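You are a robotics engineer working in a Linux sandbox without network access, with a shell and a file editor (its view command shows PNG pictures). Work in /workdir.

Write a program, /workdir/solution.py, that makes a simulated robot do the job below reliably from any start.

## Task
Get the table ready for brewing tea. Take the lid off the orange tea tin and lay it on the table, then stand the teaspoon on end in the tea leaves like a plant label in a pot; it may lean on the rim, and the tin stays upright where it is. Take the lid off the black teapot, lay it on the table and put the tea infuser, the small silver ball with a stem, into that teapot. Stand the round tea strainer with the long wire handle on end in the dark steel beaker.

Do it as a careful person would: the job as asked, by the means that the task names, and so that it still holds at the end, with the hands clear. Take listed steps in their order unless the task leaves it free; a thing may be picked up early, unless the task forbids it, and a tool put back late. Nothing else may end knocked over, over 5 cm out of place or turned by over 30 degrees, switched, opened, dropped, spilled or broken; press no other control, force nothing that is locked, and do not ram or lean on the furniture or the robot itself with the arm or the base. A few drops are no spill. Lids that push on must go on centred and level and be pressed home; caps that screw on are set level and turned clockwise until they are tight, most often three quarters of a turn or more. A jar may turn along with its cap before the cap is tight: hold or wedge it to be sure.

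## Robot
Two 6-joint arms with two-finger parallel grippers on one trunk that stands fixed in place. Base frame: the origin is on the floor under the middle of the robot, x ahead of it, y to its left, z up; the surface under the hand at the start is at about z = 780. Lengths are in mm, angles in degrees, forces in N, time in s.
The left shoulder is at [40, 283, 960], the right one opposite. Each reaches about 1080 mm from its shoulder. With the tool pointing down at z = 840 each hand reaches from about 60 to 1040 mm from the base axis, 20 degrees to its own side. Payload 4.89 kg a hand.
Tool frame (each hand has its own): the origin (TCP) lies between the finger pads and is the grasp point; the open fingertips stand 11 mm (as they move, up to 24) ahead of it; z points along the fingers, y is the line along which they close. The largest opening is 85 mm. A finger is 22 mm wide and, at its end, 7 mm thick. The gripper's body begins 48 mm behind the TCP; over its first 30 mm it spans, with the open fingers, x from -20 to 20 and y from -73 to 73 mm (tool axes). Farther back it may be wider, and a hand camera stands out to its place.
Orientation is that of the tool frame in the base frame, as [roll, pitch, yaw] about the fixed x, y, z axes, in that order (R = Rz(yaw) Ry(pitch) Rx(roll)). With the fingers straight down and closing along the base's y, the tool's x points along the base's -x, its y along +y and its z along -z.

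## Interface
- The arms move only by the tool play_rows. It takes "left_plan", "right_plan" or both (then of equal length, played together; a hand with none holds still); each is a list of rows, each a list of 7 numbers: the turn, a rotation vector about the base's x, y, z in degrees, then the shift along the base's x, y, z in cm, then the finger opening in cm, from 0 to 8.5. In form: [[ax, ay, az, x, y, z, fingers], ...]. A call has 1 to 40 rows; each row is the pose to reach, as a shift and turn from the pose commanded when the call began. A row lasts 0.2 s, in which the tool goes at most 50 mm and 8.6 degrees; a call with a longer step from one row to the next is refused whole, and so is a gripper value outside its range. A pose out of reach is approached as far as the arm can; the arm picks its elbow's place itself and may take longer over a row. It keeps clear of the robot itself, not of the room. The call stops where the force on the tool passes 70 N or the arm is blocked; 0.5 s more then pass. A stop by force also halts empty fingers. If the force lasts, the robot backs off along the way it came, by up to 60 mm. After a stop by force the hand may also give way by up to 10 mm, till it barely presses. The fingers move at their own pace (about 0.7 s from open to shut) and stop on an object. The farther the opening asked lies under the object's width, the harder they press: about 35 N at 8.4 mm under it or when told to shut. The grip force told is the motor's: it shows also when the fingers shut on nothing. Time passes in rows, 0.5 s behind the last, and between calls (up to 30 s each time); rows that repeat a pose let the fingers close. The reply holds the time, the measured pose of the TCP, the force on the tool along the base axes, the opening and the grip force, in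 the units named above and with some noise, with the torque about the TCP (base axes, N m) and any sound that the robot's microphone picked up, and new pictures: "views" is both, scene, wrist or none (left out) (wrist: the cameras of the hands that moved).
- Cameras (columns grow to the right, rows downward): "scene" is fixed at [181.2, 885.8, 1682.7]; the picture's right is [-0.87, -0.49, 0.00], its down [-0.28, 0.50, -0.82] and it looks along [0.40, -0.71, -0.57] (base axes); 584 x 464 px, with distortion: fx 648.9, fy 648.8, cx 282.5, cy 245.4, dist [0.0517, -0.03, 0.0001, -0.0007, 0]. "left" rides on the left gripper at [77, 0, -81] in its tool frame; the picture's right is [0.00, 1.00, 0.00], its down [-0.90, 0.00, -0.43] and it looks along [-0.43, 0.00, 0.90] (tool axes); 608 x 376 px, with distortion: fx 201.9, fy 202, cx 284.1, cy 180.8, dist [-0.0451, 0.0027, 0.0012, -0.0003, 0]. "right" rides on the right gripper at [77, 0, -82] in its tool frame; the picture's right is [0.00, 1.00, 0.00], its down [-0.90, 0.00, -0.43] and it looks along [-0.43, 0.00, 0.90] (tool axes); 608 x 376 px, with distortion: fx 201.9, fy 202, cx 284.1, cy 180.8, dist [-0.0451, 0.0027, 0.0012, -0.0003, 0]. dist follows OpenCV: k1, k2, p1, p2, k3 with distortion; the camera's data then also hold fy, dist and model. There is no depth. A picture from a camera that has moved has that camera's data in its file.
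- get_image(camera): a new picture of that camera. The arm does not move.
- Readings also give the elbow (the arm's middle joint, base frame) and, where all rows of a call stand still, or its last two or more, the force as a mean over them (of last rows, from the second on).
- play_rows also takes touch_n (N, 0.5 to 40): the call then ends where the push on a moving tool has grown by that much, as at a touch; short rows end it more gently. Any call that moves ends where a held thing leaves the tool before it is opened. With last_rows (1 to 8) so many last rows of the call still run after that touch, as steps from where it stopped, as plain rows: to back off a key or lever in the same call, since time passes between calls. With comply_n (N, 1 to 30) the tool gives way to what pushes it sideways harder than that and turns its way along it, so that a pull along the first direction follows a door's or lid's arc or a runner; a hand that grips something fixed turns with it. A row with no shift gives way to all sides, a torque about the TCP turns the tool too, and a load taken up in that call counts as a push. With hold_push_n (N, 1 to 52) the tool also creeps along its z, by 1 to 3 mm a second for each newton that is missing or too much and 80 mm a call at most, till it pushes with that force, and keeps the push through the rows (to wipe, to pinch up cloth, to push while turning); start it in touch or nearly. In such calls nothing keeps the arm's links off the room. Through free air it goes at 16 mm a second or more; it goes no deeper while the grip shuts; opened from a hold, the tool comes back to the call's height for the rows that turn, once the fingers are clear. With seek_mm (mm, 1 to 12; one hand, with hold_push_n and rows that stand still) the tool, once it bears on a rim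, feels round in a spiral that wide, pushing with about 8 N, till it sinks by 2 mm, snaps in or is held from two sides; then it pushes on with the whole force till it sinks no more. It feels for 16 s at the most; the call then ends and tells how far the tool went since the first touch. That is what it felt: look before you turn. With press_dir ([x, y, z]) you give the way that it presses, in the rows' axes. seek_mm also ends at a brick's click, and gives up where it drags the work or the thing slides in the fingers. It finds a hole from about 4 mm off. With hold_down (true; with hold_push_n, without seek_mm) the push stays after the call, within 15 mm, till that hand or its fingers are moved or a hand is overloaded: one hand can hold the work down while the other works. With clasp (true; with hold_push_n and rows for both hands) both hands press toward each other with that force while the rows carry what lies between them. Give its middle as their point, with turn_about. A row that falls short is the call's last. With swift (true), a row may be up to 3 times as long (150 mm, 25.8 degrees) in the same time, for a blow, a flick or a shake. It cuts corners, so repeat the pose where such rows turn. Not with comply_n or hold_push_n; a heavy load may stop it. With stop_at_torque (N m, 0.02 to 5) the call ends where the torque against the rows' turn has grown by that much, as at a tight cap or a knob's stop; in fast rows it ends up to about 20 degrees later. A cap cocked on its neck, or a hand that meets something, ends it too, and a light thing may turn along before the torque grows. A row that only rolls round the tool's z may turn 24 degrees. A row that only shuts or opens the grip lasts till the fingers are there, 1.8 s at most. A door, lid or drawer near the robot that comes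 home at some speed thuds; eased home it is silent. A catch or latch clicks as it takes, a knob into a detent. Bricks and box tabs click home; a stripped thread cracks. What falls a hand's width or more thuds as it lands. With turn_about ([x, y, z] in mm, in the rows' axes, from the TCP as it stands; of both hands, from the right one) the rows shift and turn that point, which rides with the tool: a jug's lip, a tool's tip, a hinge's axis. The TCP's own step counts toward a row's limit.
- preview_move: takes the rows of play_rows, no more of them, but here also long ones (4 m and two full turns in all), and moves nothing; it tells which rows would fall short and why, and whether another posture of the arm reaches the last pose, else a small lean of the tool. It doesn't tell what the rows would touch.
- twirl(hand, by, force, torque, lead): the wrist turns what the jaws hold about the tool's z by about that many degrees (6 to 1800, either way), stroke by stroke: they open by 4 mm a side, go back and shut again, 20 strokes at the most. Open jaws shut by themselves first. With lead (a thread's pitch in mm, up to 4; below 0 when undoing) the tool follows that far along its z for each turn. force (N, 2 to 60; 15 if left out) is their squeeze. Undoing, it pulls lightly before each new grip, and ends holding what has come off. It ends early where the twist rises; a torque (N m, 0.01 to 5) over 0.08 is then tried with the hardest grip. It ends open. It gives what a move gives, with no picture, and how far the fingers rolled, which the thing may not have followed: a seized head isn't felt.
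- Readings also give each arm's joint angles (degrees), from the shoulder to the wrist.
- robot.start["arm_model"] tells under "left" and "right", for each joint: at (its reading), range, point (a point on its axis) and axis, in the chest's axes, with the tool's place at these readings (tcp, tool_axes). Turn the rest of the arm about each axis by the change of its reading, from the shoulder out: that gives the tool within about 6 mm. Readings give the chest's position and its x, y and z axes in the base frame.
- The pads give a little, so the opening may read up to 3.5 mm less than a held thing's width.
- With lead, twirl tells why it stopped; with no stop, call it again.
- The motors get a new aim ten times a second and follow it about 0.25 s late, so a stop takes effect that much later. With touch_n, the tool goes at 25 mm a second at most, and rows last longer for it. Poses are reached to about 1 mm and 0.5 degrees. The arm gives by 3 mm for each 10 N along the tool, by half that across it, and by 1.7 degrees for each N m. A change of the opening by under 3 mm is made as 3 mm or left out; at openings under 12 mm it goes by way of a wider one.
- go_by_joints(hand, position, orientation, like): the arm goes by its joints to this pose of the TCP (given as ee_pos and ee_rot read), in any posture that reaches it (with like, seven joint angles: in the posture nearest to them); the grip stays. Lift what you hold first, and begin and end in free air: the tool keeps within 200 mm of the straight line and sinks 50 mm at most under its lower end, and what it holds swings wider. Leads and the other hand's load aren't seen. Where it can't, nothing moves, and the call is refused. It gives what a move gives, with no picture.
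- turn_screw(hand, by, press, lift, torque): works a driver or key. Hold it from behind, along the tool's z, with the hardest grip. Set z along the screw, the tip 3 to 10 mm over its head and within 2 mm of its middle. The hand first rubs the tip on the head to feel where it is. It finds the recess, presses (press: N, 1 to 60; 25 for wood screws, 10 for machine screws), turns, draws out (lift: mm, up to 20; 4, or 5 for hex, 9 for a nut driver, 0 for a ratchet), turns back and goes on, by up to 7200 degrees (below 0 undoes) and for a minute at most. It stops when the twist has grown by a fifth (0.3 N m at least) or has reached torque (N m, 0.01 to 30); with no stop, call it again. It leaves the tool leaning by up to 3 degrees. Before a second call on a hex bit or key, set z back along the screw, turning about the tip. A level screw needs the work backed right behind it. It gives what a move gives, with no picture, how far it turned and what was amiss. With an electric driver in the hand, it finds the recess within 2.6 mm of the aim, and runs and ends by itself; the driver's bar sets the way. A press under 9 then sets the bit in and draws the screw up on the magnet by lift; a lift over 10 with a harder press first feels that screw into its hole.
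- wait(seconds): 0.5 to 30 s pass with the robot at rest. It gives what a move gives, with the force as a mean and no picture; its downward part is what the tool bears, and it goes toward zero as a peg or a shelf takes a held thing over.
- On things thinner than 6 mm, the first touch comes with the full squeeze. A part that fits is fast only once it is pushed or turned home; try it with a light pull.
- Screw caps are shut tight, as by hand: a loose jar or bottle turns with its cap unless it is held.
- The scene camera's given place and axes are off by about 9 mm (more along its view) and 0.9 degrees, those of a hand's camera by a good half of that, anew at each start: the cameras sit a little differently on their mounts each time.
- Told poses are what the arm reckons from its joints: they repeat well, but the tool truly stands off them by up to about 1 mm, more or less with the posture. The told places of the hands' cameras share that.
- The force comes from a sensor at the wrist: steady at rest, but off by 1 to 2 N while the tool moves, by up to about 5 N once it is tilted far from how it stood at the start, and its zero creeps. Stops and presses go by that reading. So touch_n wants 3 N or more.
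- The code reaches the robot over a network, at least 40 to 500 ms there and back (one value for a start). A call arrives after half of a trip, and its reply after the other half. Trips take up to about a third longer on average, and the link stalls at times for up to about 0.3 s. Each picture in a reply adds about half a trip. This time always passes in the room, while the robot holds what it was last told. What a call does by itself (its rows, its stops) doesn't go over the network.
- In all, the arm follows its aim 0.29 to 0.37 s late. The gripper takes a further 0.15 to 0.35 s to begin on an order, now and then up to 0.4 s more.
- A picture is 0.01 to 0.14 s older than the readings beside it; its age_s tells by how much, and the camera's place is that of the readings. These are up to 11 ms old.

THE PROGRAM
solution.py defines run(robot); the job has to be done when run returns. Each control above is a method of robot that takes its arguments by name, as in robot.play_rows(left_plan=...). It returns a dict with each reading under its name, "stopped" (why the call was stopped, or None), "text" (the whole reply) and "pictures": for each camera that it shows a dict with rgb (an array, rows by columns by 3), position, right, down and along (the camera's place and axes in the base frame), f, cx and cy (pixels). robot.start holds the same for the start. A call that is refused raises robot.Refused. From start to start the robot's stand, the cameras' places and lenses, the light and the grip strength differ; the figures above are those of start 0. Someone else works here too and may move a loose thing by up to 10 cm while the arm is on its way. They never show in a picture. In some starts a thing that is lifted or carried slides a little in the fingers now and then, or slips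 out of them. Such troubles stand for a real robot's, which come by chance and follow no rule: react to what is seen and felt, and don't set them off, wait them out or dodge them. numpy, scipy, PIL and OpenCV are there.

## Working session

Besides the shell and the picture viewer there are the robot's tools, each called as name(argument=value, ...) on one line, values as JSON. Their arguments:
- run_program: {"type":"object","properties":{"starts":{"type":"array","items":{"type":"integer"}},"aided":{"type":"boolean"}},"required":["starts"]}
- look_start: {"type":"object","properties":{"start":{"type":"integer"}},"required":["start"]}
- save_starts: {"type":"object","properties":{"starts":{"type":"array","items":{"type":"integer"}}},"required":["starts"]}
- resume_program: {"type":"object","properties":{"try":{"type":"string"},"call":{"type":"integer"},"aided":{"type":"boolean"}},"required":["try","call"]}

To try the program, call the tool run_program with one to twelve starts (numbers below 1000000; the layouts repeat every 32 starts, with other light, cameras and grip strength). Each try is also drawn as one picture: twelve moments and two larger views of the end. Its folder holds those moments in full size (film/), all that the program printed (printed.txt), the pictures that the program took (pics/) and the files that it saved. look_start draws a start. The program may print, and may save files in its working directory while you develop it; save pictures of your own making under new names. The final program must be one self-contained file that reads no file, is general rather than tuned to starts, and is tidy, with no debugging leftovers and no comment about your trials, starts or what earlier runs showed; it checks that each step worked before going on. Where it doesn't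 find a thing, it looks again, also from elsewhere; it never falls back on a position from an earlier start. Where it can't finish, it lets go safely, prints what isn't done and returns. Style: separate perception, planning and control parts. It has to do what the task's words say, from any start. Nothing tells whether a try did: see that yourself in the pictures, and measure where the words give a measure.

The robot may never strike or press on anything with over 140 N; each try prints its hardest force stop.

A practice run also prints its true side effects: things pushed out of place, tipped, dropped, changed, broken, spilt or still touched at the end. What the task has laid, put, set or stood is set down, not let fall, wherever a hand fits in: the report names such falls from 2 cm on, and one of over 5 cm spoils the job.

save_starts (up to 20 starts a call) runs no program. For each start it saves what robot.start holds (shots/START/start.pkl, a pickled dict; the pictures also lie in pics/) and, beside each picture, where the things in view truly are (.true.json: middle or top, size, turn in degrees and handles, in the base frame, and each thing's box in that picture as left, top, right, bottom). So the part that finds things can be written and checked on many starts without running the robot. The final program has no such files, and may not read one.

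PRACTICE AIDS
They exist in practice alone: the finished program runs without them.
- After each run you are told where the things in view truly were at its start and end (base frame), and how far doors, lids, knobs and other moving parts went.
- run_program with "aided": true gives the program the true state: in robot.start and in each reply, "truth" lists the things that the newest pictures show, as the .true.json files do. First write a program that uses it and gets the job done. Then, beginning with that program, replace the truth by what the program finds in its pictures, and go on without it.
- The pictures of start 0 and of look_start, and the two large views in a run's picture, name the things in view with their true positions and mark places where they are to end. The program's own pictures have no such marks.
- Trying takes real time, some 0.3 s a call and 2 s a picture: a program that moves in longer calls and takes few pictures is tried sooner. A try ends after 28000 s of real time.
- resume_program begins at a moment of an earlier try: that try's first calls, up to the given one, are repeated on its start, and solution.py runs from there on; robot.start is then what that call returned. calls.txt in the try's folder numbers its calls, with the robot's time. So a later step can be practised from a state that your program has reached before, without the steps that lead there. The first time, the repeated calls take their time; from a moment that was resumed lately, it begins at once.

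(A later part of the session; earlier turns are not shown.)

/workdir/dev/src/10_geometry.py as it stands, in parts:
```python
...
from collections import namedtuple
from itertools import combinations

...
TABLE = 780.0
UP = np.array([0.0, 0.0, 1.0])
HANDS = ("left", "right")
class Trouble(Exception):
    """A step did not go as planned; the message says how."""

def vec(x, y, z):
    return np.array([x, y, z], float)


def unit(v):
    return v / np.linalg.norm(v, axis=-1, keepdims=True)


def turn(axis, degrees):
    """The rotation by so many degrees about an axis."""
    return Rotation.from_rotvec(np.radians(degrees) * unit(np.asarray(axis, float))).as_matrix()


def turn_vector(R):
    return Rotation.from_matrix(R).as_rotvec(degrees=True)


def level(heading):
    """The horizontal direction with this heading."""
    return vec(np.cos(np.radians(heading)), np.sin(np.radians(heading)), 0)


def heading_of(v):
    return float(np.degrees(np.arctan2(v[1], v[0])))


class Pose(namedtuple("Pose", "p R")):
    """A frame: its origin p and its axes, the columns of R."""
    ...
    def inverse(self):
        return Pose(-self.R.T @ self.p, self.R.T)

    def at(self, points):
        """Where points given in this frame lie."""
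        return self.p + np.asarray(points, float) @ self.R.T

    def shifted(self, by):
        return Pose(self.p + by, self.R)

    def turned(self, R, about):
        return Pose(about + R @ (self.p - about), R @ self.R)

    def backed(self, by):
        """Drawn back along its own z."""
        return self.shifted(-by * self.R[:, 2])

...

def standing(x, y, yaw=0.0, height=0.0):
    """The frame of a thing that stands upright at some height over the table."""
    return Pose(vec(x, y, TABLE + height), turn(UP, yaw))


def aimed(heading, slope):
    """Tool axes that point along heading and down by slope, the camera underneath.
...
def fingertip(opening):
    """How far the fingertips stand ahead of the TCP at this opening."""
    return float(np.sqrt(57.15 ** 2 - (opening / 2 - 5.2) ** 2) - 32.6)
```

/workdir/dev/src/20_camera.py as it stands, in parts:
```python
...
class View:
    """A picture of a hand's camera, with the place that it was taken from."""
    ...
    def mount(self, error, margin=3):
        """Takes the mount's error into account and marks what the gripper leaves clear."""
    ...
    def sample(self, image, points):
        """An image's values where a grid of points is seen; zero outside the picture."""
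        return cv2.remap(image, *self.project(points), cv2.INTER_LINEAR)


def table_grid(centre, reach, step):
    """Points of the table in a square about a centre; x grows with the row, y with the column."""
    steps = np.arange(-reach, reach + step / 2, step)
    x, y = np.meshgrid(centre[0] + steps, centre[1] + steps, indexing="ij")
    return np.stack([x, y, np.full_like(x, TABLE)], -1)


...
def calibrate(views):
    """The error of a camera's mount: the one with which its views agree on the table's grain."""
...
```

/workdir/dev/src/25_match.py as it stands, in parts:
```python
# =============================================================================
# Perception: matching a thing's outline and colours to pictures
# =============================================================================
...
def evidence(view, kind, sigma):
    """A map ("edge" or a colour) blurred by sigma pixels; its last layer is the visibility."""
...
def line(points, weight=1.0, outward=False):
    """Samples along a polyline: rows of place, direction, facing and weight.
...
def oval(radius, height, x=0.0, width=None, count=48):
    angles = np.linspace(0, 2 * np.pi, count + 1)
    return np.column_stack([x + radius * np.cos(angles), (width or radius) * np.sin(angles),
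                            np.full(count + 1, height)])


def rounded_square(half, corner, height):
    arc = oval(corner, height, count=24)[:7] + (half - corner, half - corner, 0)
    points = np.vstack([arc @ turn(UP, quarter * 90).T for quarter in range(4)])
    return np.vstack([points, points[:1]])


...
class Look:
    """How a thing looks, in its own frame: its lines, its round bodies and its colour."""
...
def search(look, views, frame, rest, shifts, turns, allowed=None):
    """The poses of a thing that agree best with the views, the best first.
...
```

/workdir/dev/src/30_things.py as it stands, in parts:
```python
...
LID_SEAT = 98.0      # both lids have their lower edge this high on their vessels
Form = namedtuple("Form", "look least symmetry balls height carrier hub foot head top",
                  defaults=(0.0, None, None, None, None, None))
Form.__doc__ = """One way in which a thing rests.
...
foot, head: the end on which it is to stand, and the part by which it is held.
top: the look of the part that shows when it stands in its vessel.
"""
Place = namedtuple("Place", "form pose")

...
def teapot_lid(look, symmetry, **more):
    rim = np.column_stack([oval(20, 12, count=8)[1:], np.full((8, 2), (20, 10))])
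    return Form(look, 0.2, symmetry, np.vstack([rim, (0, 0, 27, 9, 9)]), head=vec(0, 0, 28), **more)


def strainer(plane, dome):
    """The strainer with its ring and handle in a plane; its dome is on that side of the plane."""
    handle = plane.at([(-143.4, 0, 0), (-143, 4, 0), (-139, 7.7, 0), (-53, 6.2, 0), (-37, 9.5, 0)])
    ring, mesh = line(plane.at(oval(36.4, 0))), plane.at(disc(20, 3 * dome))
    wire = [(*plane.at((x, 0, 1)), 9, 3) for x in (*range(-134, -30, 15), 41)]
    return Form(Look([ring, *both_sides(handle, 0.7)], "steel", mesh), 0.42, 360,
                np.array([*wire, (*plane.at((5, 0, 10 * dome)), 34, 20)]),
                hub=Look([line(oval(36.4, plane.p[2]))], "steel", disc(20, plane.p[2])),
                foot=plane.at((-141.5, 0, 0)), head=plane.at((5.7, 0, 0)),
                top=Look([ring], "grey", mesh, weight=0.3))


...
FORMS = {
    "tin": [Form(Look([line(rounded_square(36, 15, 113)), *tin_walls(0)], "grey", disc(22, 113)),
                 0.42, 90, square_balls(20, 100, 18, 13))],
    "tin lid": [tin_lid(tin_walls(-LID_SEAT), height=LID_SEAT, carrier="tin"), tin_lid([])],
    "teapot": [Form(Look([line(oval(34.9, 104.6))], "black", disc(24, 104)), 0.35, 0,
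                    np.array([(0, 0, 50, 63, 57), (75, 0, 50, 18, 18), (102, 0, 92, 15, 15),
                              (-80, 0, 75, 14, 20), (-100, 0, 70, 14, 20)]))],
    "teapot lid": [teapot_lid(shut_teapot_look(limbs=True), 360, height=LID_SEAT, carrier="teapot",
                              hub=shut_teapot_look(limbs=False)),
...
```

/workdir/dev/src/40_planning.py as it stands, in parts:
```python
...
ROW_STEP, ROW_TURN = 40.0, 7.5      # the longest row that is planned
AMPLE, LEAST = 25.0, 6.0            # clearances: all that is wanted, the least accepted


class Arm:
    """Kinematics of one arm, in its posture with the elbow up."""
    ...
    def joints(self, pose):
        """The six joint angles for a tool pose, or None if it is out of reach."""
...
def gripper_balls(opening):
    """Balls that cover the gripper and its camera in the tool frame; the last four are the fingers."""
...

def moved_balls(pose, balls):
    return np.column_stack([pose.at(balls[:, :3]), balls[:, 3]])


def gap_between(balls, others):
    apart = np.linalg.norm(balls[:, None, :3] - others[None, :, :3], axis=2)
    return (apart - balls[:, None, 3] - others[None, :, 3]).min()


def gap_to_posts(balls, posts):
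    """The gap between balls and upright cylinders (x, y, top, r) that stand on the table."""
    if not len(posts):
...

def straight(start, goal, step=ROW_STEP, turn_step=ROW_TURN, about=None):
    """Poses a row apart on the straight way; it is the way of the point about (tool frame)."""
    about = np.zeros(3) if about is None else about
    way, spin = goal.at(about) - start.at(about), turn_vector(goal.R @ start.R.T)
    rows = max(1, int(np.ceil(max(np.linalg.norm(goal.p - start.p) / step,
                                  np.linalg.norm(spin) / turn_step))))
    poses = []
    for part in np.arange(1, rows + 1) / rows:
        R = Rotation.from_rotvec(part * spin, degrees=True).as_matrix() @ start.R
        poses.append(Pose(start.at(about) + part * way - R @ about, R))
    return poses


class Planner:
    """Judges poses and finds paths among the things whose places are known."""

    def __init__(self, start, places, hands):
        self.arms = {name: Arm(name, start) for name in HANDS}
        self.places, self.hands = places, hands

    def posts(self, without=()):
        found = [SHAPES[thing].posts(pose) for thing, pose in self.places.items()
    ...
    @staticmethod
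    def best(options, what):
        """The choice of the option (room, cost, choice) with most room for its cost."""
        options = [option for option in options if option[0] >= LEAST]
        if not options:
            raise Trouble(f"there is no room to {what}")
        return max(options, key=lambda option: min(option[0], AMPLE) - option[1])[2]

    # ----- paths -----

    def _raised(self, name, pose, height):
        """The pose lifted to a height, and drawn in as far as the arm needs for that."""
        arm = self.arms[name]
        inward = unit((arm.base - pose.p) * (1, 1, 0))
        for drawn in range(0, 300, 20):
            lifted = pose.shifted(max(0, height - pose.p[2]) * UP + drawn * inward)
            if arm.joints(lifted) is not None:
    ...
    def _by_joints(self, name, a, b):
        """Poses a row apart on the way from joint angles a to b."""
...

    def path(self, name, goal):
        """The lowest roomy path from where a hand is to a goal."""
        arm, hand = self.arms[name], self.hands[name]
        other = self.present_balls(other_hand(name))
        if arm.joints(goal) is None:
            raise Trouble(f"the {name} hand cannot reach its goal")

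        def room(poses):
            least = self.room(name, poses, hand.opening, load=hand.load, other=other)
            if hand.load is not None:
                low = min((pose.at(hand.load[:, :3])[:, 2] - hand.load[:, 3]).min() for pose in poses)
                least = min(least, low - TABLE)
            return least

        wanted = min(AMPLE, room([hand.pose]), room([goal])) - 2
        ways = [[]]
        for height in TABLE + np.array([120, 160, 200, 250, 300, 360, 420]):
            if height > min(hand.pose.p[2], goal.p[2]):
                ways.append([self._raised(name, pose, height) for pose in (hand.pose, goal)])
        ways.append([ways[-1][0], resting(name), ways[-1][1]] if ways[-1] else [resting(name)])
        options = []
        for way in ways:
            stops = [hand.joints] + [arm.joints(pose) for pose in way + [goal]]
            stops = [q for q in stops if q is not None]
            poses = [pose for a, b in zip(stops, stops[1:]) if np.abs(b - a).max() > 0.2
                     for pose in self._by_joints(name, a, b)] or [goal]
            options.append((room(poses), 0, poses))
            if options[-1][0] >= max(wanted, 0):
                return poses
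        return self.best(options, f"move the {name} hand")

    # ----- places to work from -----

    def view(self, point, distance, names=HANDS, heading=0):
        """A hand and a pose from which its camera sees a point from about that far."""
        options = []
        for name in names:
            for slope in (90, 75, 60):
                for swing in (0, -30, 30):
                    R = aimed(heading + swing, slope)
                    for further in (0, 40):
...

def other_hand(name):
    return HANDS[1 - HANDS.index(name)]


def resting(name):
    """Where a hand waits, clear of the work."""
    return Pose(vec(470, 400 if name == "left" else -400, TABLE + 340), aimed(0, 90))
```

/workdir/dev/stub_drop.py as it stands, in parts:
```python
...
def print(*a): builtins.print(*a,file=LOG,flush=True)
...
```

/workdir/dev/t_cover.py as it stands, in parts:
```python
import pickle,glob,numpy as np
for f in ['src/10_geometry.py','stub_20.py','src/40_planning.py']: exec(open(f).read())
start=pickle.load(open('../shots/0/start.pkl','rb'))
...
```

```bash
cd /workdir/dev && python - <<'E'
s=open('src/10_geometry.py').read()
s=s.replace('''def vec(x, y, z):''','''class Slip(Trouble):
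    """A held thing has left the fingers."""


def vec(x, y, z):''',1)
s=s.replace('''def standing(x, y''','''def moved_balls(pose, balls):
    """Balls (x, y, z, r) given in a frame, in the frame that it lies in."""
    return np.column_stack([pose.at(balls[:, :3]), balls[:, 3]])


def offset(a, b):
    """How far two poses are apart; two degrees count as a millimetre."""
    return np.linalg.norm(a.p - b.p) + np.linalg.norm(turn_vector(a.R @ b.R.T)) / 2


def standing(x, y''',1)
open('src/10_geometry.py','w').write(s)

s=open('src/30_things.py').read()
s=s.replace('''foot head top",
                  defaults=(0.0, None, None, None, None, None))''','''foot head top lean",
                  defaults=(0.0, None, None, None, None, None, 0.0))''')
s=s.replace('''top: the look of the part that shows when it stands in its vessel.
''','''top: the look of the part that shows when it stands in its vessel.
lean: how far it is leant toward the hand before it is let go there.
''')
s=s.replace('top=Look([ring], "grey", mesh, weight=0.3))','top=Look([ring], "grey", mesh, weight=0.3), lean=-12 * dome)')
s=s.replace('head=vec(0, 0, 28)','head=vec(0, 0, 32)')
s+='''
# How wide a thing reads in the fingers, their opening round it, and how far they reach past its head.
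Grasp = namedtuple("Grasp", "width opening depth")
GRASPS = {"tin lid": Grasp(81.6, 85, 3), "teapot lid": Grasp(18, 45, 9), "spoon": Grasp(8.4, 28, 9),
          "infuser": Grasp(16, 45, 9), "strainer": Grasp(64.5, 85, 15)}
TIN_WIDTH = 73.6

# Where a thing is to stand: the vessel, its floor's height and its rim, how far past the
# middle the foot goes, and the opening that lets go of the thing there.
Stand = namedtuple("Stand", "vessel floor rim beyond opening")
STANDS = {"spoon": Stand("tin", 4, line(rounded_square(35, 4, 113))[:, :3], 8, 24),
          "infuser": Stand("teapot", 7, line(oval(36, 107))[:, :3], 0, 26),
          "strainer": Stand("beaker", 4, line(oval(37, 105))[:, :3], 0, 85)}
'''
open('src/30_things.py','w').write(s)
E
cat > src/35_sight.py <<'E'


# =============================================================================
# Perception: what is where
# =============================================================================

HERE = Pose(np.zeros(3), np.eye(3))


class Sight:
    """Keeps the latest views, and the places of the things as found in them."""

    def __init__(self):
        self.mounts = {}     # the error of each camera's mount
        self.views = []
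        self.places = {}

    def add(self, hand, picture):
        view = View(picture, hand.pose, hand.opening)
        if hand.name in self.mounts:
            view.mount(self.mounts[hand.name])
        self.views = [*self.views[-29:], view]
        return view

    def note(self, thing, form, pose):
        self.places[thing] = Place(form, pose)
        if form.carrier:
            self.places[form.carrier] = Place(FORMS[form.carrier][0], pose.shifted(-form.height * UP))

    def _others(self, thing, form):
        """Balls over the known things, but for this one and what it rests on or carries."""
        balls = [moved_balls(place.pose, place.form.balls) for other, place in self.places.items()
                 if other not in (thing, form.carrier) and place.form.carrier != thing]
        return np.vstack(balls) if balls else np.zeros((0, 4))

    def _allowed(self, thing, form, views):
        """A test of where a form may be: where its colour shows and is not a known thing's."""
        height, others = form.look.spots[:, 2].mean() * UP, self._others(thing, form)

        def allowed(places):
            spots, back = np.unique(places.round(1) + height, axis=0, return_inverse=True)
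            colour = np.zeros((len(spots), 2))
            for view in views:
                rays, balls = spots - view.camera.p, others[:, :3] - view.camera.p
                aside = (balls ** 2).sum(axis=1) - (unit(rays) @ balls.T) ** 2
                free = (aside > (others[:, 3] - 4) ** 2).all(axis=1)
                trust = free * np.minimum(1, 280 / np.linalg.norm(rays, axis=1)) ** 2
                colour += trust[:, None] * view.sample(evidence(view, form.look.colour, 2), spots[None])[0]
            return (colour[:, 0] > 0.25 * (colour[:, 1] + 0.12))[back.ravel()]
        return allowed

    def _matches(self, thing, form, views, around, reach):
        frame = standing(*around.p[:2], around.yaw, form.height)
        swing, allowed = (0, 0, form.symmetry / 2), self._allowed(thing, form, views)
        if form.hub is None:
            return search(form.look, views, frame, HERE, (reach, reach, 0), swing, allowed)[:1]
        hubs = []
        for match in search(form.hub, views, frame, HERE, (reach, reach, 0), (0, 0, 0), allowed):
            if all(np.linalg.norm(match.pose.p - hub.p) > 10 for hub in hubs):
                hubs.append(match.pose)
        return [search(form.look, views, hub, HERE, (9, 9, 0), swing)[0] for hub in hubs]

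    def _nearby(self, thing, view):
        form, pose = self.places[thing]
        return search(form.look, [view], pose, HERE, (10, 10, 0), (0, 0, 10 * bool(form.symmetry)))[0]

    def _is_open(self, vessel, views):
        if vessel not in self.places:
            return False
        return any(self._nearby(vessel, view).fit > 0.55 for view in views)

    def find(self, thing, views, around, reach, forms=None):
        """Seeks a thing in any of its forms within reach of a pose; returns whether it is there."""
        forms = forms or [form for form in FORMS[thing] if not self._is_open(form.carrier, views)]
        found = [(match.fit / form.least, form, match.pose) for form in forms
                 for match in self._matches(thing, form, views, around, reach)]
        sureness, form, pose = max(found, key=lambda entry: entry[0], default=(0, None, None))
        if sureness >= 1:
            self.note(thing, form, pose)
        return sureness >= 1

    def follow(self, thing, view):
        """Measures a thing's place anew; returns how far it has moved, infinity if it is not seen."""
        form, before = self.places[thing]
        match = self._nearby(thing, view)
        if match.fit >= form.least and offset(match.pose, before) < 9:
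            self.note(thing, form, match.pose)
        elif not self.find(thing, [view], before, 130, [form]):
            return np.inf
        return offset(self.places[thing].pose, before)

    def stays(self, thing, view):
        """Whether a thing that may be partly hidden is still in its place."""
        form, before = self.places[thing]
        match = self._nearby(thing, view)
        return match.fit >= 0.65 * form.least and offset(match.pose, before) < 10

    def stands(self, thing, form, pose, views, lean=15):
        """Whether a thing is seen standing in its vessel, leaning by at most so much from a pose."""
        foot = Pose(pose.at(form.foot), np.eye(3))
        match = search(form.top, views, foot, foot.inverse() @ pose, (0, 0, 0), (lean, lean, 3 * lean))[0]
        if match.fit >= 0.42:
            self.note(thing, form, match.pose)
        return match.fit >= 0.42

    def is_bare(self, spot, radius):
        """Whether one of the last three views of a spot shows plain wood all round it."""
        grid = table_grid(spot, radius, 4.0)
        points, verdicts = grid[np.linalg.norm(grid[..., :2] - spot, axis=2) < radius][None], []
        for view in reversed(self.views):
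            if unit(view.camera.p - points)[..., 2].min() > 0.4 and view.sample(view.clear, points).min() > 0:
                edges = np.linalg.norm(view.sample(evidence(view, "edge", 0), points)[0, :, :2], axis=1)
                grey = view.sample(evidence(view, "grey", 0), points)[0, :, 0]
                verdicts.append((edges > 0.6).mean() < 0.03 and grey.mean() < 0.5)
                if verdicts[-1] or len(verdicts) == 3:
                    break
        return any(verdicts)
E
python - <<'E'
s=open('/workdir/dev/src/40_planning.py').read()
head=s[:s.index('class Planner:')]
head=head.replace('''def moved_balls(pose, balls):
    return np.column_stack([pose.at(balls[:, :3]), balls[:, 3]])


''','')
head=head.replace('''AMPLE, LEAST = 25.0, 6.0            # clearances: all that is wanted, the least accepted
''','''AMPLE, LEAST = 25.0, 3.0            # clearances: all that is wanted, the least accepted
HOVER = 50.0                        # a hand looks from this high over where it grips
TIN_APPROACH = (150, 110, 75, 40, 18, 0)    # stops on the way to holding the tin
CAMERA_AT, CAMERA_AIM = vec(77, 0, -81), unit(vec(-0.26, 0, 0.96))   # its clear line of sight
''')
head=head.replace('''def straight(start, goal''','''def gap_to_rim(pose, opening, rim):
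    """The gap between the gripper's flat sides and the points of a vessel's rim."""
    x, y, z = pose.inverse().at(rim).T
    tip = fingertip(opening)
    return min(np.linalg.norm(np.maximum([abs(x) - thick, abs(y) - wide, z - front], 0), axis=0).min()
               for thick, wide, front in ((11, opening / 2 + 11, tip), (20, 73, tip - 38)))


def straight(start, goal''')
body='''def other_hand(name):
    return HANDS[1 - HANDS.index(name)]


def resting(name):
    """Where a hand waits, clear of the work."""
    return Pose(vec(470, 400 if name == "left" else -400, TABLE + 340), aimed(0, 90))


def best(choices, room_of, what):
    """Of some pairs of cost and choice, the room and choice with most room for its cost."""
    score, chosen = -np.inf, None
    for cost, choice in sorted(choices, key=lambda pair: pair[0]):
        if AMPLE - cost <= score:
            break
        room = room_of(choice)
        if room >= LEAST and min(room, AMPLE) - cost > score:
            score, chosen = min(room, AMPLE) - cost, (room, choice)
    if chosen is None:
        raise Trouble(f"there is no room to {what}")
    return chosen


def grips(thing, form):
    """Pairs of cost and tool pose, in the form's frame, with which a thing can be taken.

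    A thing that lies is taken at a slant, so that the hand is above the vessel's
    rim once the thing has been turned on end.
    """
    if form.foot is not None and unit(form.head - form.foot)[2] < 0.5:
        ways = [(abs(tilt - 33) / 2.5, heading_of(form.head - form.foot), 90 + tilt)
                for tilt in range(-2, 44, 5)]
    elif form.symmetry == 90:
        ways = [(abs(slope - 90) / 3, heading, slope)
                for heading in range(0, 360, 90) for slope in range(50, 131, 10)]
    else:
        ways = [((90 - slope) / 3, heading, slope) for heading in range(0, 360, 30) for slope in (90, 75)]
    grasp, found = GRASPS[thing], []
    for cost, heading, slope in ways:
        R = aimed(heading, slope)
        tip = form.head + grasp.depth * R[:, 2]
        tip[2] = max(tip[2], 11 * abs(R[2, 0]) - form.height)
        found.append((cost, Pose(tip - fingertip(grasp.width) * R[:, 2], R)))
    return found


def meets_table(pose, opening):
    """Whether the fingertips come down to the table at a tool pose."""
    return pose.at((0, 0, fingertip(opening)))[2] - 11 * abs(pose.R[2, 0]) < TABLE + 1


Standing = namedtuple("Standing", "before over inside down leant")
Standing.__doc__ = """Tool poses for standing a thing in a vessel, in the order that they come."""


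class Planner:
    """Judges poses and finds paths among the things whose places are known."""

    def __init__(self, start, places, hands):
        self.arms = {name: Arm(name, start) for name in HANDS}
        self.places, self.hands = places, hands

    def posts(self, without=()):
        """Upright cylinders (x, y, top, r) that cover the known things."""
        found = [moved_balls(pose, form.balls) + np.outer(form.balls[:, 4], (0, 0, 1, 0))
                 for thing, (form, pose) in self.places.items() if thing not in without]
        return np.vstack(found) if found else np.zeros((0, 4))

    def balls(self, name, pose, opening):
        """Balls over a whole arm at a tool pose, or None if that is out of reach."""
        q = self.arms[name].joints(pose)
        if q is None:
            return None
        return np.vstack([self.arms[name].body(q)[1], moved_balls(pose, gripper_balls(opening))])

    def present_balls(self, name):
        hand = self.hands[name]
        return np.vstack([self.arms[name].body(hand.joints)[1],
                          moved_balls(hand.pose, gripper_balls(hand.opening))])

    def room(self, name, poses, opening, without=(), load=None, other=None):
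        """The least clearance over some tool poses; minus infinity if one is out of reach.

        without: things that may be touched; load: a held thing that has to stay
        clear too; other: balls of the other arm.
        """
        posts, least = self.posts(without), np.inf
        for pose in poses:
            balls = self.balls(name, pose, opening)
            if balls is None:
                return -np.inf
            raised = balls[:-4]
            if load is not None:
                carried = moved_balls(pose @ load.held, load.form.balls)
                balls, raised = np.vstack([balls, carried]), np.vstack([raised, carried])
            least = min(least, (raised[:, 2] - raised[:, 3]).min() - TABLE, gap_to_posts(balls, posts))
            if other is not None:
                least = min(least, gap_between(balls, other) - 12)
        return least

    def effort(self, name, pose):
        """A cost for reaching far and for twisting the wrist."""
        q = self.arms[name].joints(pose)
        return np.inf if q is None else np.linalg.norm(pose.p - self.arms[name].base) / 40 + abs(q[5]) / 45

'''
paths=s[s.index('    # ----- paths -----'):s.index('    def path(self')]
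rest='''    def path(self, name, goal):
        """The lowest roomy path from where a hand is to a goal."""
        arm, hand = self.arms[name], self.hands[name]
        other, opening = self.present_balls(other_hand(name)), max(hand.opening, hand.asked)
        if arm.joints(goal) is None:
            raise Trouble(f"the {name} hand cannot reach its goal")

        def room(poses):
            return self.room(name, poses, opening, load=hand.load, other=other)

        wanted = min(AMPLE, room([hand.pose]), room([goal])) - 2
        ways = [[]]
        for height in TABLE + np.array([120, 160, 200, 250, 300, 360, 420]):
            if height > min(hand.pose.p[2], goal.p[2]):
                ways.append([self._raised(name, pose, height) for pose in (hand.pose, goal)])
        ways.append([*ways[-1][:1], resting(name), *ways[-1][1:]])
        tried = []
        for way in ways:
            stops = [hand.joints] + [arm.joints(pose) for pose in way + [goal]]
            stops = [q for q in stops if q is not None]
            poses = [pose for a, b in zip(stops, stops[1:]) if np.abs(b - a).max() > 0.2
                     for pose in self._by_joints(name, a, b)] or [goal]
            if room(poses) >= max(wanted, 0):
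                return poses
            tried.append((len(tried) / 2, poses))
        return best(tried, room, f"move the {name} hand")[1]

    # ----- poses to work from -----

    def view(self, point, distance, heading=0):
        """A hand and a pose from which its camera sees a point from about that far."""
        choices = []
        for name, slope, swing, further in product(HANDS, (90, 75, 60), (0, -30, 30), (0, 40, 90)):
            R = aimed(heading + swing, slope)
            pose = Pose(point - R @ (CAMERA_AT + (distance + further) * CAMERA_AIM), R)
            cost = ((90 - slope) + abs(swing) + further) / 10 + self.effort(name, pose)
            choices.append((cost + 10 * bool(self.hands[name].load), (name, pose)))
        return best(choices, lambda choice: self.room(choice[0], choice[1:], 85,
                                                      load=self.hands[choice[0]].load), "look")[1]

    def tin_grips(self):
        """Hand and grip that hold the tin, and those that pull its lid; both in the lid's frame."""
        form, lid = self.places["tin lid"]
        holding = [(abs(slope - 35) / 3, Pose((height - LID_SEAT) * UP - 18 * level(heading),
                                              aimed(heading, slope)))
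                   for heading in range(0, 360, 90)
                   for slope, height in ((35, 55), (42, 55), (42, 50), (30, 58), (25, 62))]

        def feasible(grips, way):
            for name, (cost, grip) in product(HANDS, grips):
                poses = way(lid @ grip)
                room = self.room(name, poses, 85, without=("tin", "tin lid"))
                if room >= LEAST:
                    yield cost, name, grip, room, np.vstack([self.balls(name, pose, 85) for pose in poses])

        holds = feasible(holding, lambda pose: [pose.backed(by) for by in (150, 75, 0)])
        pulls = feasible(grips("tin lid", form), lambda pose: [pose.shifted(HOVER * UP), pose])
        pairs = [(hold[0] + pull[0], (hold[1:], pull[1:]))
                 for hold, pull in product(holds, pulls) if hold[1] != pull[1]]

        def room(pair):
            (*_, hold_room, hold_balls), (*_, pull_room, pull_balls) = pair
            return min(hold_room, pull_room, gap_between(hold_balls, pull_balls) - 12)

        hold, pull = best(pairs, room, "hold the tin with both hands")[1]
        return hold[:2], pull[:2]

    def grip(self, thing):
        """The best hand and grip for a thing, with a view to where it goes; in its form's frame."""
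        form, place = self.places[thing]

        def room(choice):
            name, grip = choice
            pose = place @ grip
            least = self.room(name, [pose, pose.shifted(HOVER * UP)], GRASPS[thing].opening,
                              without=(thing, form.carrier))
            if least >= LEAST and thing in STANDS:
                try:
                    return min(least, self.standing(name, thing, form, grip.inverse())[0])
                except Trouble:
                    return -np.inf
            return least

        choices = [(cost + self.effort(name, place @ grip), (name, grip))
                   for name, (cost, grip) in product(HANDS, grips(thing, form))]
        return best(choices, room, f"take the {thing}")[1]

    def laying(self, name, is_bare):
        """The tool pose that lays a hand's load on the nearest free spot of the table."""
        hand, posts = self.hands[name], self.posts()
        now, balls = hand.pose @ hand.load.held, hand.load.form.balls
        radius = (np.linalg.norm(balls[:, :2], axis=1) + balls[:, 3]).max()
        spots = table_grid(now.p, 400, 20)[..., :2].reshape(-1, 2)
        among = (spots > posts[:, :2].min(axis=0) + radius - (0, 130)) & (spots < posts[:, :2].max(axis=0) + 130)
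        free = (np.linalg.norm(spots[:, None] - posts[:, :2], axis=2) - posts[:, 3]).min(axis=1) - radius
        costs = (np.linalg.norm(spots - now.p[:2], axis=1) - 3 * np.minimum(free, 70)) / 20
        good, other = among.all(axis=1) & (free > 35), self.present_balls(other_hand(name))

        def pose_at(spot):
            return standing(*spot, now.yaw) @ hand.load.held.inverse()

        def room(spot):
            poses = [pose_at(spot).shifted(height * UP) for height in (0, HOVER, 110)]
            least = self.room(name, poses, 85, other=other)
            return least if least >= LEAST and is_bare(spot, radius + 10) else -np.inf

        return pose_at(best(zip(costs[good], spots[good]), room, f"lay the {hand.load.thing} down")[1])

    def standing(self, name, thing, form, held):
        """The room and the poses for standing a thing, held so, on end in its vessel."""
        stand = STANDS[thing]
        vessel = self.places[stand.vessel].pose
        rim, foot = vessel.at(stand.rim), held.at(form.foot)
        on_end = Rotation.align_vectors([UP, level(0)], [unit(held.at(form.head) - foot), vec(-0.5, 0, 1)],
                                        weights=[np.inf, 1])[0].as_matrix()

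        def poses(heading):
            R, ahead = turn(UP, heading) @ on_end, level(heading)
            over = Pose(vec(*vessel.p[:2], rim[0, 2] + 30) - R @ foot, R)
            down = Pose(vessel.p + stand.floor * UP + (stand.beyond - 0.8 * form.lean) * ahead - R @ foot, R)
            for _ in range(8):
                if gap_to_rim(down, stand.opening, rim) < 4:
                    down = down.shifted(2 * UP)
            return Standing(over.shifted(-60 * ahead), over, over.shifted(-45 * UP), down,
                            down.turned(turn(level(heading + 90), -form.lean), down.at(foot)))

        def room(heading):
            way = poses(heading)
            if gap_to_rim(way.down, stand.opening, rim) < 3:
                return -np.inf
            least = self.room(name, [*way, way.leant.backed(60)], stand.opening, without=(stand.vessel, thing))
            return least - (way.down.at(foot)[2] - TABLE - stand.floor) / 2

        outward = heading_of(vessel.p - self.arms[name].base)
        least, heading = best([(abs(swing) / 15, outward + swing) for swing in range(-90, 91, 15)], room,
                              f"put the {thing} into the {stand.vessel}")
        return least, poses(heading)
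'''
open('/workdir/dev/src/40_planning.py','w').write(head+body+paths+rest)
s=open('/workdir/dev/src/10_geometry.py').read()
open('/workdir/dev/src/10_geometry.py','w').write(s.replace('import combinations','import combinations, product'))
E
cat > src/50_control.py <<'E'


# =============================================================================
# Control
# =============================================================================

Load = namedtuple("Load", "thing form held taken_at")
Load.__doc__ = """A held thing, its form, its pose in the tool frame and the tool pose that took it."""


class Hand:
    """Plays rows on one arm and keeps its readings."""

    def __init__(self, robot, name):
        self.robot, self.name = robot, name
        self._read(robot.start)
        self.aim = self.pose                  # the pose last commanded
        self.asked = min(self.opening, 85.0)  # the opening last commanded
        self.load = None
        self.release = None                   # among the things: the opening with which to leave them

    def _read(self, reply):
        name = self.name
        self.pose = Pose(np.array(reply[f"{name}_ee_pos"], float),
                         Rotation.from_euler("xyz", reply[f"{name}_ee_rot"], degrees=True).as_matrix())
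        self.joints = np.delete(np.array(reply[f"{name}_joint angles"], float), 2)
        self.opening = float(reply[f"{name}_width"])
        self.torque = np.array(reply[f"{name}_torque"], float)

    def _check_load(self, stopped):
        if self.load and ("left the tool" in (stopped or "")
                          or self.opening < GRASPS[self.load.thing].width - 5):
            raise Slip(f"the {self.load.thing} slipped out of the fingers")

    def _call(self, poses, **options):
        rows = [[*map(float, turn_vector(pose.R @ self.aim.R.T)),
                 *map(float, (pose.p - self.aim.p) / 10), self.asked / 10] for pose in poses]
        try:
            reply = self.robot.play_rows(**{f"{self.name}_plan": rows}, views="none", **options)
        except self.robot.Refused as refusal:
            raise Trouble(f"a move of the {self.name} hand was refused: {refusal}")
        self._read(reply)
        missed = np.linalg.norm(self.pose.p - poses[-1].p)
        self.aim = self.pose if reply["stopped"] or missed > 1.5 else poses[-1]
        self._check_load(reply["stopped"])
        return reply["stopped"] or ("it fell short" if missed > 12 else None)

    def play(self, poses, **options):
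        """Goes through poses a row apart; returns why it stopped, or None."""
        for first in range(0, len(poses), 21):
            rows = poses[first:first + 21]
            stopped = self._call(straight(self.aim, rows[0], 48, 8.4) + rows[1:] + rows[-1:], **options)
            if stopped:
                return stopped
        return None

    def follow(self, poses):
        """Goes through free air."""
        stopped = self.play(poses)
        if stopped:
            raise Trouble(f"the {self.name} hand stopped on its way: {stopped}")

    def move(self, goal, step=10.0):
        self.follow(straight(self.aim, goal, step, 4.0))

    def feel(self, goal, step=4.0, force=3.0, about=None):
        """Goes slowly to a goal; returns whether something stopped it before."""
        return bool(self.play(straight(self.aim, goal, step, 2.0, about), touch_n=force))

    def fingers(self, opening):
        """Opens or shuts the fingers; returns the opening that they come to."""
        self.asked = float(opening)
        self._call([self.aim] * 3)
        return self.opening

    def picture(self):
        reply = self.robot.get_image(camera=self.name)
        self._read(reply)
        self.aim = self.pose
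        self._check_load(None)
        return reply["pictures"][self.name]
E
cat > src/60_job.py <<'E'


# =============================================================================
# The job
# =============================================================================

TRIES = 5
AHEAD = standing(700, 0)      # the middle of what both hands reach
SURVEY = ((540, 200, 300, 0, 90), (760, 180, 250, 0, 85), (680, 200, 260, -90, 90), (640, 200, 250, 0, 60),
          (600, 330, 280, 45, 80), (700, 60, 280, -45, 90))   # left hand: x, y, height, heading, slope


class Job:
    """The steps of the job; each goes on from what is seen, so it can be tried again."""

    def __init__(self, robot):
        self.robot = robot
        self.hands = {name: Hand(robot, name) for name in HANDS}
        self.sight = Sight()
        self.places = self.sight.places
        self.plan = Planner(robot.start, self.places, self.hands)
        self.lost = {}        # things that are not where they were, and where to begin to look

    # ----- moving and looking -----

    def go(self, hand, goal):
        hand.follow(self.plan.path(hand.name, goal))

    def rest(self, hand):
        if offset(hand.pose, resting(hand.name)) > 20:
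            self.go(hand, resting(hand.name))

    def use(self, name):
        """A hand, with the other one out of its way."""
        self.rest(self.hands[other_hand(name)])
        return self.hands[name]

    def look(self, hand):
        return self.sight.add(hand, hand.picture())

    def look_at(self, point, distance, heading=0):
        name, pose = self.plan.view(point, distance, heading)
        hand = self.use(name)
        self.go(hand, pose)
        return self.look(hand)

    def survey(self):
        """Looks the table over, learns how the cameras sit, and finds the things."""
        views = {name: [self.sight.add(hand, self.robot.start["pictures"][name])]
                 for name, hand in self.hands.items()}
        for name, side in (("right", -1), ("left", 1)):
            hand = self.use(name)
            for count, (x, y, height, heading, slope) in enumerate(SURVEY, 1):
                self.go(hand, Pose(vec(x, side * y, TABLE + height), aimed(side * heading, slope)))
                views[name].append(self.look(hand))
                if count >= 4:
                    self.sight.mounts[name], agreeing = calibrate(views[name])
                    if agreeing >= 80:
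                        break
        views = views["left"][1:] + views["right"][1:]
        missing = [thing for thing in ("tin lid", "beaker", "strainer", "infuser", "teapot lid", "spoon")
                   if not self.sight.find(thing, views, AHEAD, 480, FORMS[thing][:1])]
        for thing in missing:
            self.hunt(thing, AHEAD, 520)

    def hunt(self, thing, around, radius):
        """Looks for a thing from ever farther round a pose; returns whether two views agree on it."""
        self.places.pop(thing, None)
        points = table_grid(around.p, 220 * (radius // 220), 220).reshape(-1, 3)
        for point in sorted(points, key=lambda point: np.linalg.norm(point - around.p)):
            try:
                views = [self.look_at(point, 270)]
                if self.sight.find(thing, views, Pose(point, around.R), 170):
                    form, pose = self.places[thing]
                    views.append(self.look_at(pose.at(form.look.spots.mean(axis=0)), 190, heading=40))
                    del self.places[thing]
                    if self.sight.find(thing, views, pose, 60):
                        self.lost.pop(thing, None)
                        return True
            except NoRoom:
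                self.places.pop(thing, None)
        return False

    def know(self, thing):
        """Makes sure that a thing's place is known."""
        if thing not in self.places and not self.hunt(thing, self.lost.get(thing, AHEAD), 520):
            raise GiveUp(f"the {thing} is nowhere to be seen")

    def track(self, thing, hand):
        """Measures a thing's place from where a hand is; returns how far it has moved."""
        moved = self.sight.follow(thing, self.look(hand))
        if moved == np.inf:
            self.lost[thing] = self.places[thing].pose
            raise Trouble(f"the {thing} is not where it was")
        return moved

    # ----- taking and letting go -----

    def grip(self, hand, thing, grip):
        """Goes down from over a thing and shuts the fingers on it."""
        grasp = GRASPS[thing]
        hand.release = grasp.opening
        hand.feel((self.places[thing].pose @ grip).shifted(24 * UP), force=4)
        for _ in range(3):
            if self.track(thing, hand) > 8:
                break
            goal = self.places[thing].pose @ grip
            low = meets_table(goal, grasp.width)
            hand.feel(goal.shifted((hand.pose.p - goal.p) * UP))
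            hand.feel(goal.shifted(-3 * low * UP), force=3 if low else 4)
            if hand.pose.p[2] > goal.p[2] + 3:
                hand.move(goal.shifted(24 * UP))
                continue
            if low:
                hand.move(hand.aim.shifted(1.2 * UP))
            if self.track(thing, hand) > 4:
                break
            if abs(hand.fingers(0) - grasp.width) > 3.5:
                raise Trouble(f"the fingers did not shut on the {thing} as they should")
            form, pose = self.places.pop(thing)
            hand.load = Load(thing, form, hand.pose.inverse() @ pose, hand.pose)
            return
        raise Trouble(f"the fingers did not get round the {thing}")

    def take(self, thing):
        """Picks a thing up; returns the hand that holds it."""
        for _ in range(TRIES):
            self.know(thing)
            name, grip = self.plan.grip(thing)
            hand = self.use(name)
            hand.asked = GRASPS[thing].opening
            self.go(hand, (self.places[thing].pose @ grip).shifted(HOVER * UP))
            if self.track(thing, hand) <= 8:
                self.grip(hand, thing, grip)
                hand.move(hand.aim.shifted(HOVER * UP))
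                return hand
        raise Trouble(f"the {thing} does not stay in one place")

    def let_go(self, hand):
        """Opens a hand and draws it back; returns the pose in which its load was left."""
        left, hand.load = hand.load and hand.pose @ hand.load.held, None
        hand.fingers(hand.release)
        hand.move(hand.aim.backed(60))
        hand.release = None
        return left

    def set_down(self, hand, pose):
        """Lowers a load at a tool pose until it is borne, and lets go; returns the load's pose."""
        self.go(hand, pose.shifted(35 * UP))
        if not hand.feel(pose.shifted(-8 * UP), force=4) or hand.pose.p[2] > pose.p[2] + 14:
            hand.move(pose.shifted(HOVER * UP))
            raise Trouble(f"the {hand.load.thing} met no table where it was to lie")
        return self.let_go(hand)

    def clear(self):
        """After trouble: puts back what is held and takes the hands away, the upper one first."""
        for hand in sorted(self.hands.values(), key=lambda hand: -hand.pose.p[2]):
            if hand.load:
                thing, form, _, taken_at = hand.load
                hand.release = GRASPS[thing].opening
                self.sight.note(thing, form, self.set_down(hand, taken_at))
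            elif hand.release:
                self.let_go(hand)
            if any(other.release for other in self.hands.values()):
                self.rest(hand)
        for thing in self.lost:
            self.places.pop(thing, None)

    # ----- the steps -----

    def lay(self, hand):
        """Lays the lid that a hand holds on the table, and sees it lie there."""
        thing = hand.load.thing
        left = self.set_down(hand, self.plan.laying(hand.name, self.sight.is_bare))
        self.sight.note(thing, FORMS[thing][-1], standing(*left.p[:2], left.yaw))
        self.track(thing, hand)

    def open_tin(self):
        """One hand holds the tin while the other pulls its lid off and lays it down."""
        self.know("tin lid")
        if not self.places["tin lid"].form.carrier:
            return self.lay(self.take("tin lid"))
        (holding, hold), (pulling, pull) = self.plan.tin_grips()
        holder, puller = self.hands[holding], self.use(pulling)
        holder.asked = puller.asked = 85.0

        def watched():
            if self.track("tin lid", puller) > 6:
                raise Trouble("the tin has been moved")
            return self.places["tin lid"].pose

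        self.go(puller, (self.places["tin lid"].pose @ pull).shifted(HOVER * UP))
        self.go(holder, (watched() @ hold).backed(TIN_APPROACH[0]))
        holder.release = 85
        for distance in TIN_APPROACH[1:]:
            if holder.feel((watched() @ hold).backed(distance), 5, force=5):
                raise Trouble("the hand met something on its way round the tin")
        watched()
        if abs(holder.fingers(0) - TIN_WIDTH) > 3.5:
            raise Trouble("the fingers did not shut on the tin as they should")
        watched()
        self.grip(puller, "tin lid", pull)
        puller.move(puller.aim.shifted(12 * UP), 2)
        puller.move(puller.aim.shifted((HOVER - 12) * UP))
        self.lay(puller)
        self.rest(puller)
        self.let_go(holder)

    def open_teapot(self):
        self.lay(self.take("teapot lid"))

    def enter(self, hand):
        """Brings a load's foot into its vessel's mouth; returns the poses for the rest of the way."""
        thing, form, held, _ = hand.load
        vessel = STANDS[thing].vessel
        for _ in range(TRIES):
            self.know(vessel)
            self.go(self.use(hand.name), self.plan.standing(hand.name, thing, form, held)[1].before)
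            moved = self.sight.follow(vessel, self.look(hand))
            if moved == np.inf:
                self.lost[vessel] = self.places.pop(vessel).pose
            elif moved <= 8:
                way = self.plan.standing(hand.name, thing, form, held)[1]
                hand.release = STANDS[thing].opening
                hand.move(way.over, 20)
                if not hand.feel(way.inside, 5) and self.sight.stays(vessel, self.look(hand)):
                    return way
                hand.move(way.over)
        raise Trouble(f"the {thing} did not find its way into the {vessel}")

    def has_fallen_in(self, thing):
        """Whether a thing that is lost from view stands in its vessel."""
        stand, form = STANDS[thing], FORMS[thing][0]
        vessel = self.places[stand.vessel].pose
        views = [self.look_at(vessel.p + 120 * UP, 190, heading) for heading in (-40, 40)]
        R = Rotation.align_vectors([UP], [unit(form.head - form.foot)])[0].as_matrix()
        return self.sight.stands(thing, form, Pose(vessel.p + stand.floor * UP - R @ form.foot, R), views, 25)

    def stand(self, thing):
        """Stands a thing on end in its vessel, and sees it stand there."""
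        vessel = STANDS[thing].vessel
        self.know(vessel)
        if thing in self.lost and not self.hunt(thing, self.lost[thing], 220) and self.has_fallen_in(thing):
            del self.lost[thing]
            return
        hand = self.take(thing)
        form, foot = hand.load.form, hand.load.held.at(hand.load.form.foot)
        way = self.enter(hand)
        on_floor = way.down.at(foot)[2] < TABLE + STANDS[thing].floor + 1
        hand.feel(way.down.shifted(-3 * on_floor * UP))
        if hand.pose.p[2] > way.down.p[2] + 14:
            hand.move(way.over)
            raise Trouble(f"the {thing} does not go down into the {vessel}")
        if form.lean:
            hand.feel(way.leant.shifted(hand.pose.p - way.down.p + 0.7 * UP), about=foot)
        left = self.let_go(hand)
        if not self.sight.stands(thing, form, left, [self.look(hand)]):
            self.lost[thing] = left
            raise Trouble(f"the {thing} is not seen standing in the {vessel}")

    def attempt(self, step, *things):
        """Tries a step until it has worked; returns whether it has."""
        for _ in range(TRIES):
            try:
                try:
                    self.clear()
                    step(*things)
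                    return True
                except Slip:
                    for hand in self.hands.values():
                        if hand.load:
                            self.lost[hand.load.thing], hand.load = hand.pose @ hand.load.held, None
                    self.robot.wait(seconds=2)
                    raise
            except Trouble as trouble:
                print(f"Trouble: {trouble}.")
                if isinstance(trouble, GiveUp):
                    break
        return False

    def withdraw(self):
        for hand in sorted(self.hands.values(), key=lambda hand: -hand.pose.p[2]):
            self.rest(hand)


def run(robot):
    job = Job(robot)
    chains = ((("take the lid off the tin", job.open_tin),
               ("stand the teaspoon in the tin", job.stand, "spoon")),
              (("take the lid off the teapot", job.open_teapot),
               ("put the infuser into the teapot", job.stand, "infuser")),
              (("stand the strainer in the beaker", job.stand, "strainer"),))
    ready, undone = job.attempt(job.survey), []
    for chain in chains:
        possible = ready
        for words, *step in chain:
            possible = possible and job.attempt(*step)
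            if not possible:
                undone.append(words)
    job.attempt(job.withdraw)
    print(f"Not done: {'; '.join(undone)}." if undone else "The table is ready for brewing tea.")
E
python - <<'E'
p='/workdir/dev/src/10_geometry.py'; s=open(p).read()
s=s.replace('''class Slip(Trouble):
    """A held thing has left the fingers."""
''','''class Slip(Trouble):
    """A held thing has left the fingers."""


class NoRoom(Trouble):
    """No pose or path is both within reach and clear."""


class GiveUp(Trouble):
    """Trying again would not help."""
''')
open(p,'w').write(s)
p='/workdir/dev/src/40_planning.py'; s=open(p).read()
s=s.replace('raise Trouble(','raise NoRoom(').replace('except Trouble:','except NoRoom:')
open(p,'w').write(s)
E
cat > t_plan.py <<'E'
import pickle,glob,numpy as np,time
for f in sorted(glob.glob('src/*.py')): exec(open(f).read())
np.set_printoptions(suppress=True,precision=2,linewidth=200)
start=pickle.load(open('../shots/0/start.pkl','rb'))
class R: start=start
def layout(dx):
    J=Job(R); S=J.sight
    S.note('tin lid',FORMS['tin lid'][0],standing(880+dx,150,0,98)); S.note('teapot lid',FORMS['teapot lid'][0],standing(830+dx,-150,90,98))
    for k,(x,y,yaw) in dict(beaker=(800,300,0),strainer=(675.5,20,0),infuser=(650,-150,0),spoon=(710,227,90)).items(): S.note(k,FORMS[k][0],standing(x+dx,y,yaw))
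    return J
def desc(p): z=p.R[:,2]; return f"{p.p.round()} head {heading_of(p.R[:,1])-90:.0f} z{z}"
if __name__=='__main__':
  for dx in (0,-50,-100):
    J=layout(dx); t=time.time()
    (hn,h),(pn,p)=J.plan.tin_grips(); L=J.places['tin lid'].pose
    print(dx,hn,desc(L@h),pn,desc(L@p),round(time.time()-t,2))
    del J.places['tin lid']
    for k in ('spoon','teapot lid','infuser','strainer'):
        t=time.time(); n,g=J.plan.grip(k); form,pose=J.places.pop(k); s=''
        if k in STANDS: r,w=J.plan.standing(n,k,form,g.inverse()); s=f"room {r:.0f} {desc(w.down)} foot {(w.down@g.inverse()).at(form.foot).round()} rimgap {gap_to_rim(w.down,STANDS[k].opening,J.places[STANDS[k].vessel].pose.at(STANDS[k].rim)):.1f}"
        print('  ',k,n,desc(pose@g),s,round(time.time()-t,2))
    for nm,side in (('left',1),('right',-1)): print([J.plan.arms[nm].joints(Pose(vec(x,side*y,TABLE+h),aimed(side*hd,sl))) is not None for x,y,h,hd,sl in SURVEY])
E
python t_plan.py
```

```text
0 right [862. 150. 830.] head 0 z[ 0.74  0.   -0.67] left [880. 150. 894.] head -180 z[-0.  0. -1.] 0.26
   spoon left [710. 129. 807.] head -90 z[ 0.    0.54 -0.84] room 54 [866. 155. 907.] head -18 z[ 0.81 -0.27 -0.52] foot [888. 147. 786.] rimgap 4.1 0.02
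   teapot lid right [ 830. -150.  925.] head -0 z[ 0. -0. -1.]  0.01
   infuser right [ 650. -150.  896.] head 0 z[ 0.  0. -1.] room 124 [ 830. -150.  903.] head 19 z[ 0.  0. -1.] foot [ 830. -150.  787.] rimgap 9.6 0.03
   strainer left [683.  20. 819.] head 0 z[-0.54  0.   -0.84] room 95 [789. 302. 933.] head -9 z[ 0.67 -0.11 -0.73] foot [791. 302. 784.] rimgap 32.9 0.02
[True, True, True, True, True, True]
[True, True, True, True, True, True]
-50 right [812. 150. 830.] head 0 z[ 0.74  0.   -0.67] left [830. 150. 894.] head -180 z[-0.  0. -1.] 0.29
   spoon left [660. 129. 807.] head -90 z[ 0.    0.54 -0.84] room 53 [816. 155. 907.] head -19 z[ 0.8  -0.28 -0.52] foot [838. 147. 786.] rimgap 4.1 0.02
   teapot lid right [ 780. -150.  925.] head -0 z[ 0. -0. -1.]  0.01
   infuser right [ 600. -150.  896.] head 0 z[ 0.  0. -1.] room 124 [ 780. -150.  903.] head 21 z[ 0.  0. -1.] foot [ 780. -150.  787.] rimgap 9.5 0.02
   strainer left [633.  20. 819.] head 0 z[-0.54  0.   -0.84] room 96 [739. 302. 933.] head -10 z[ 0.67 -0.12 -0.73] foot [741. 302. 784.] rimgap 32.9 0.02
[True, True, True, True, True, True]
[True, True, True, True, True, True]
-100 right [762. 150. 830.] head 0 z[ 0.74  0.   -0.67] left [780. 150. 894.] head -180 z[-0.  0. -1.] 0.36
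   spoon left [610. 129. 807.] head -90 z[ 0.    0.54 -0.84] room 52 [766. 155. 907.] head -21 z[ 0.8  -0.3  -0.52] foot [787. 147. 786.] rimgap 4.1 0.02
   teapot lid right [ 730. -150.  925.] head -0 z[ 0. -0. -1.]  0.01
   infuser right [ 550. -150.  896.] head 0 z[ 0.  0. -1.] room 124 [ 730. -150.  903.] head 22 z[ 0.  0. -1.] foot [ 730. -150.  787.] rimgap 9.5 0.03
   strainer left [583.  20. 819.] head 0 z[-0.54  0.   -0.84] room 96 [689. 302. 933.] head -11 z[ 0.67 -0.13 -0.73] foot [691. 302. 784.] rimgap 32.9 0.02
[True, True, True, True, True, True]
[True, True, True, True, True, True]
```

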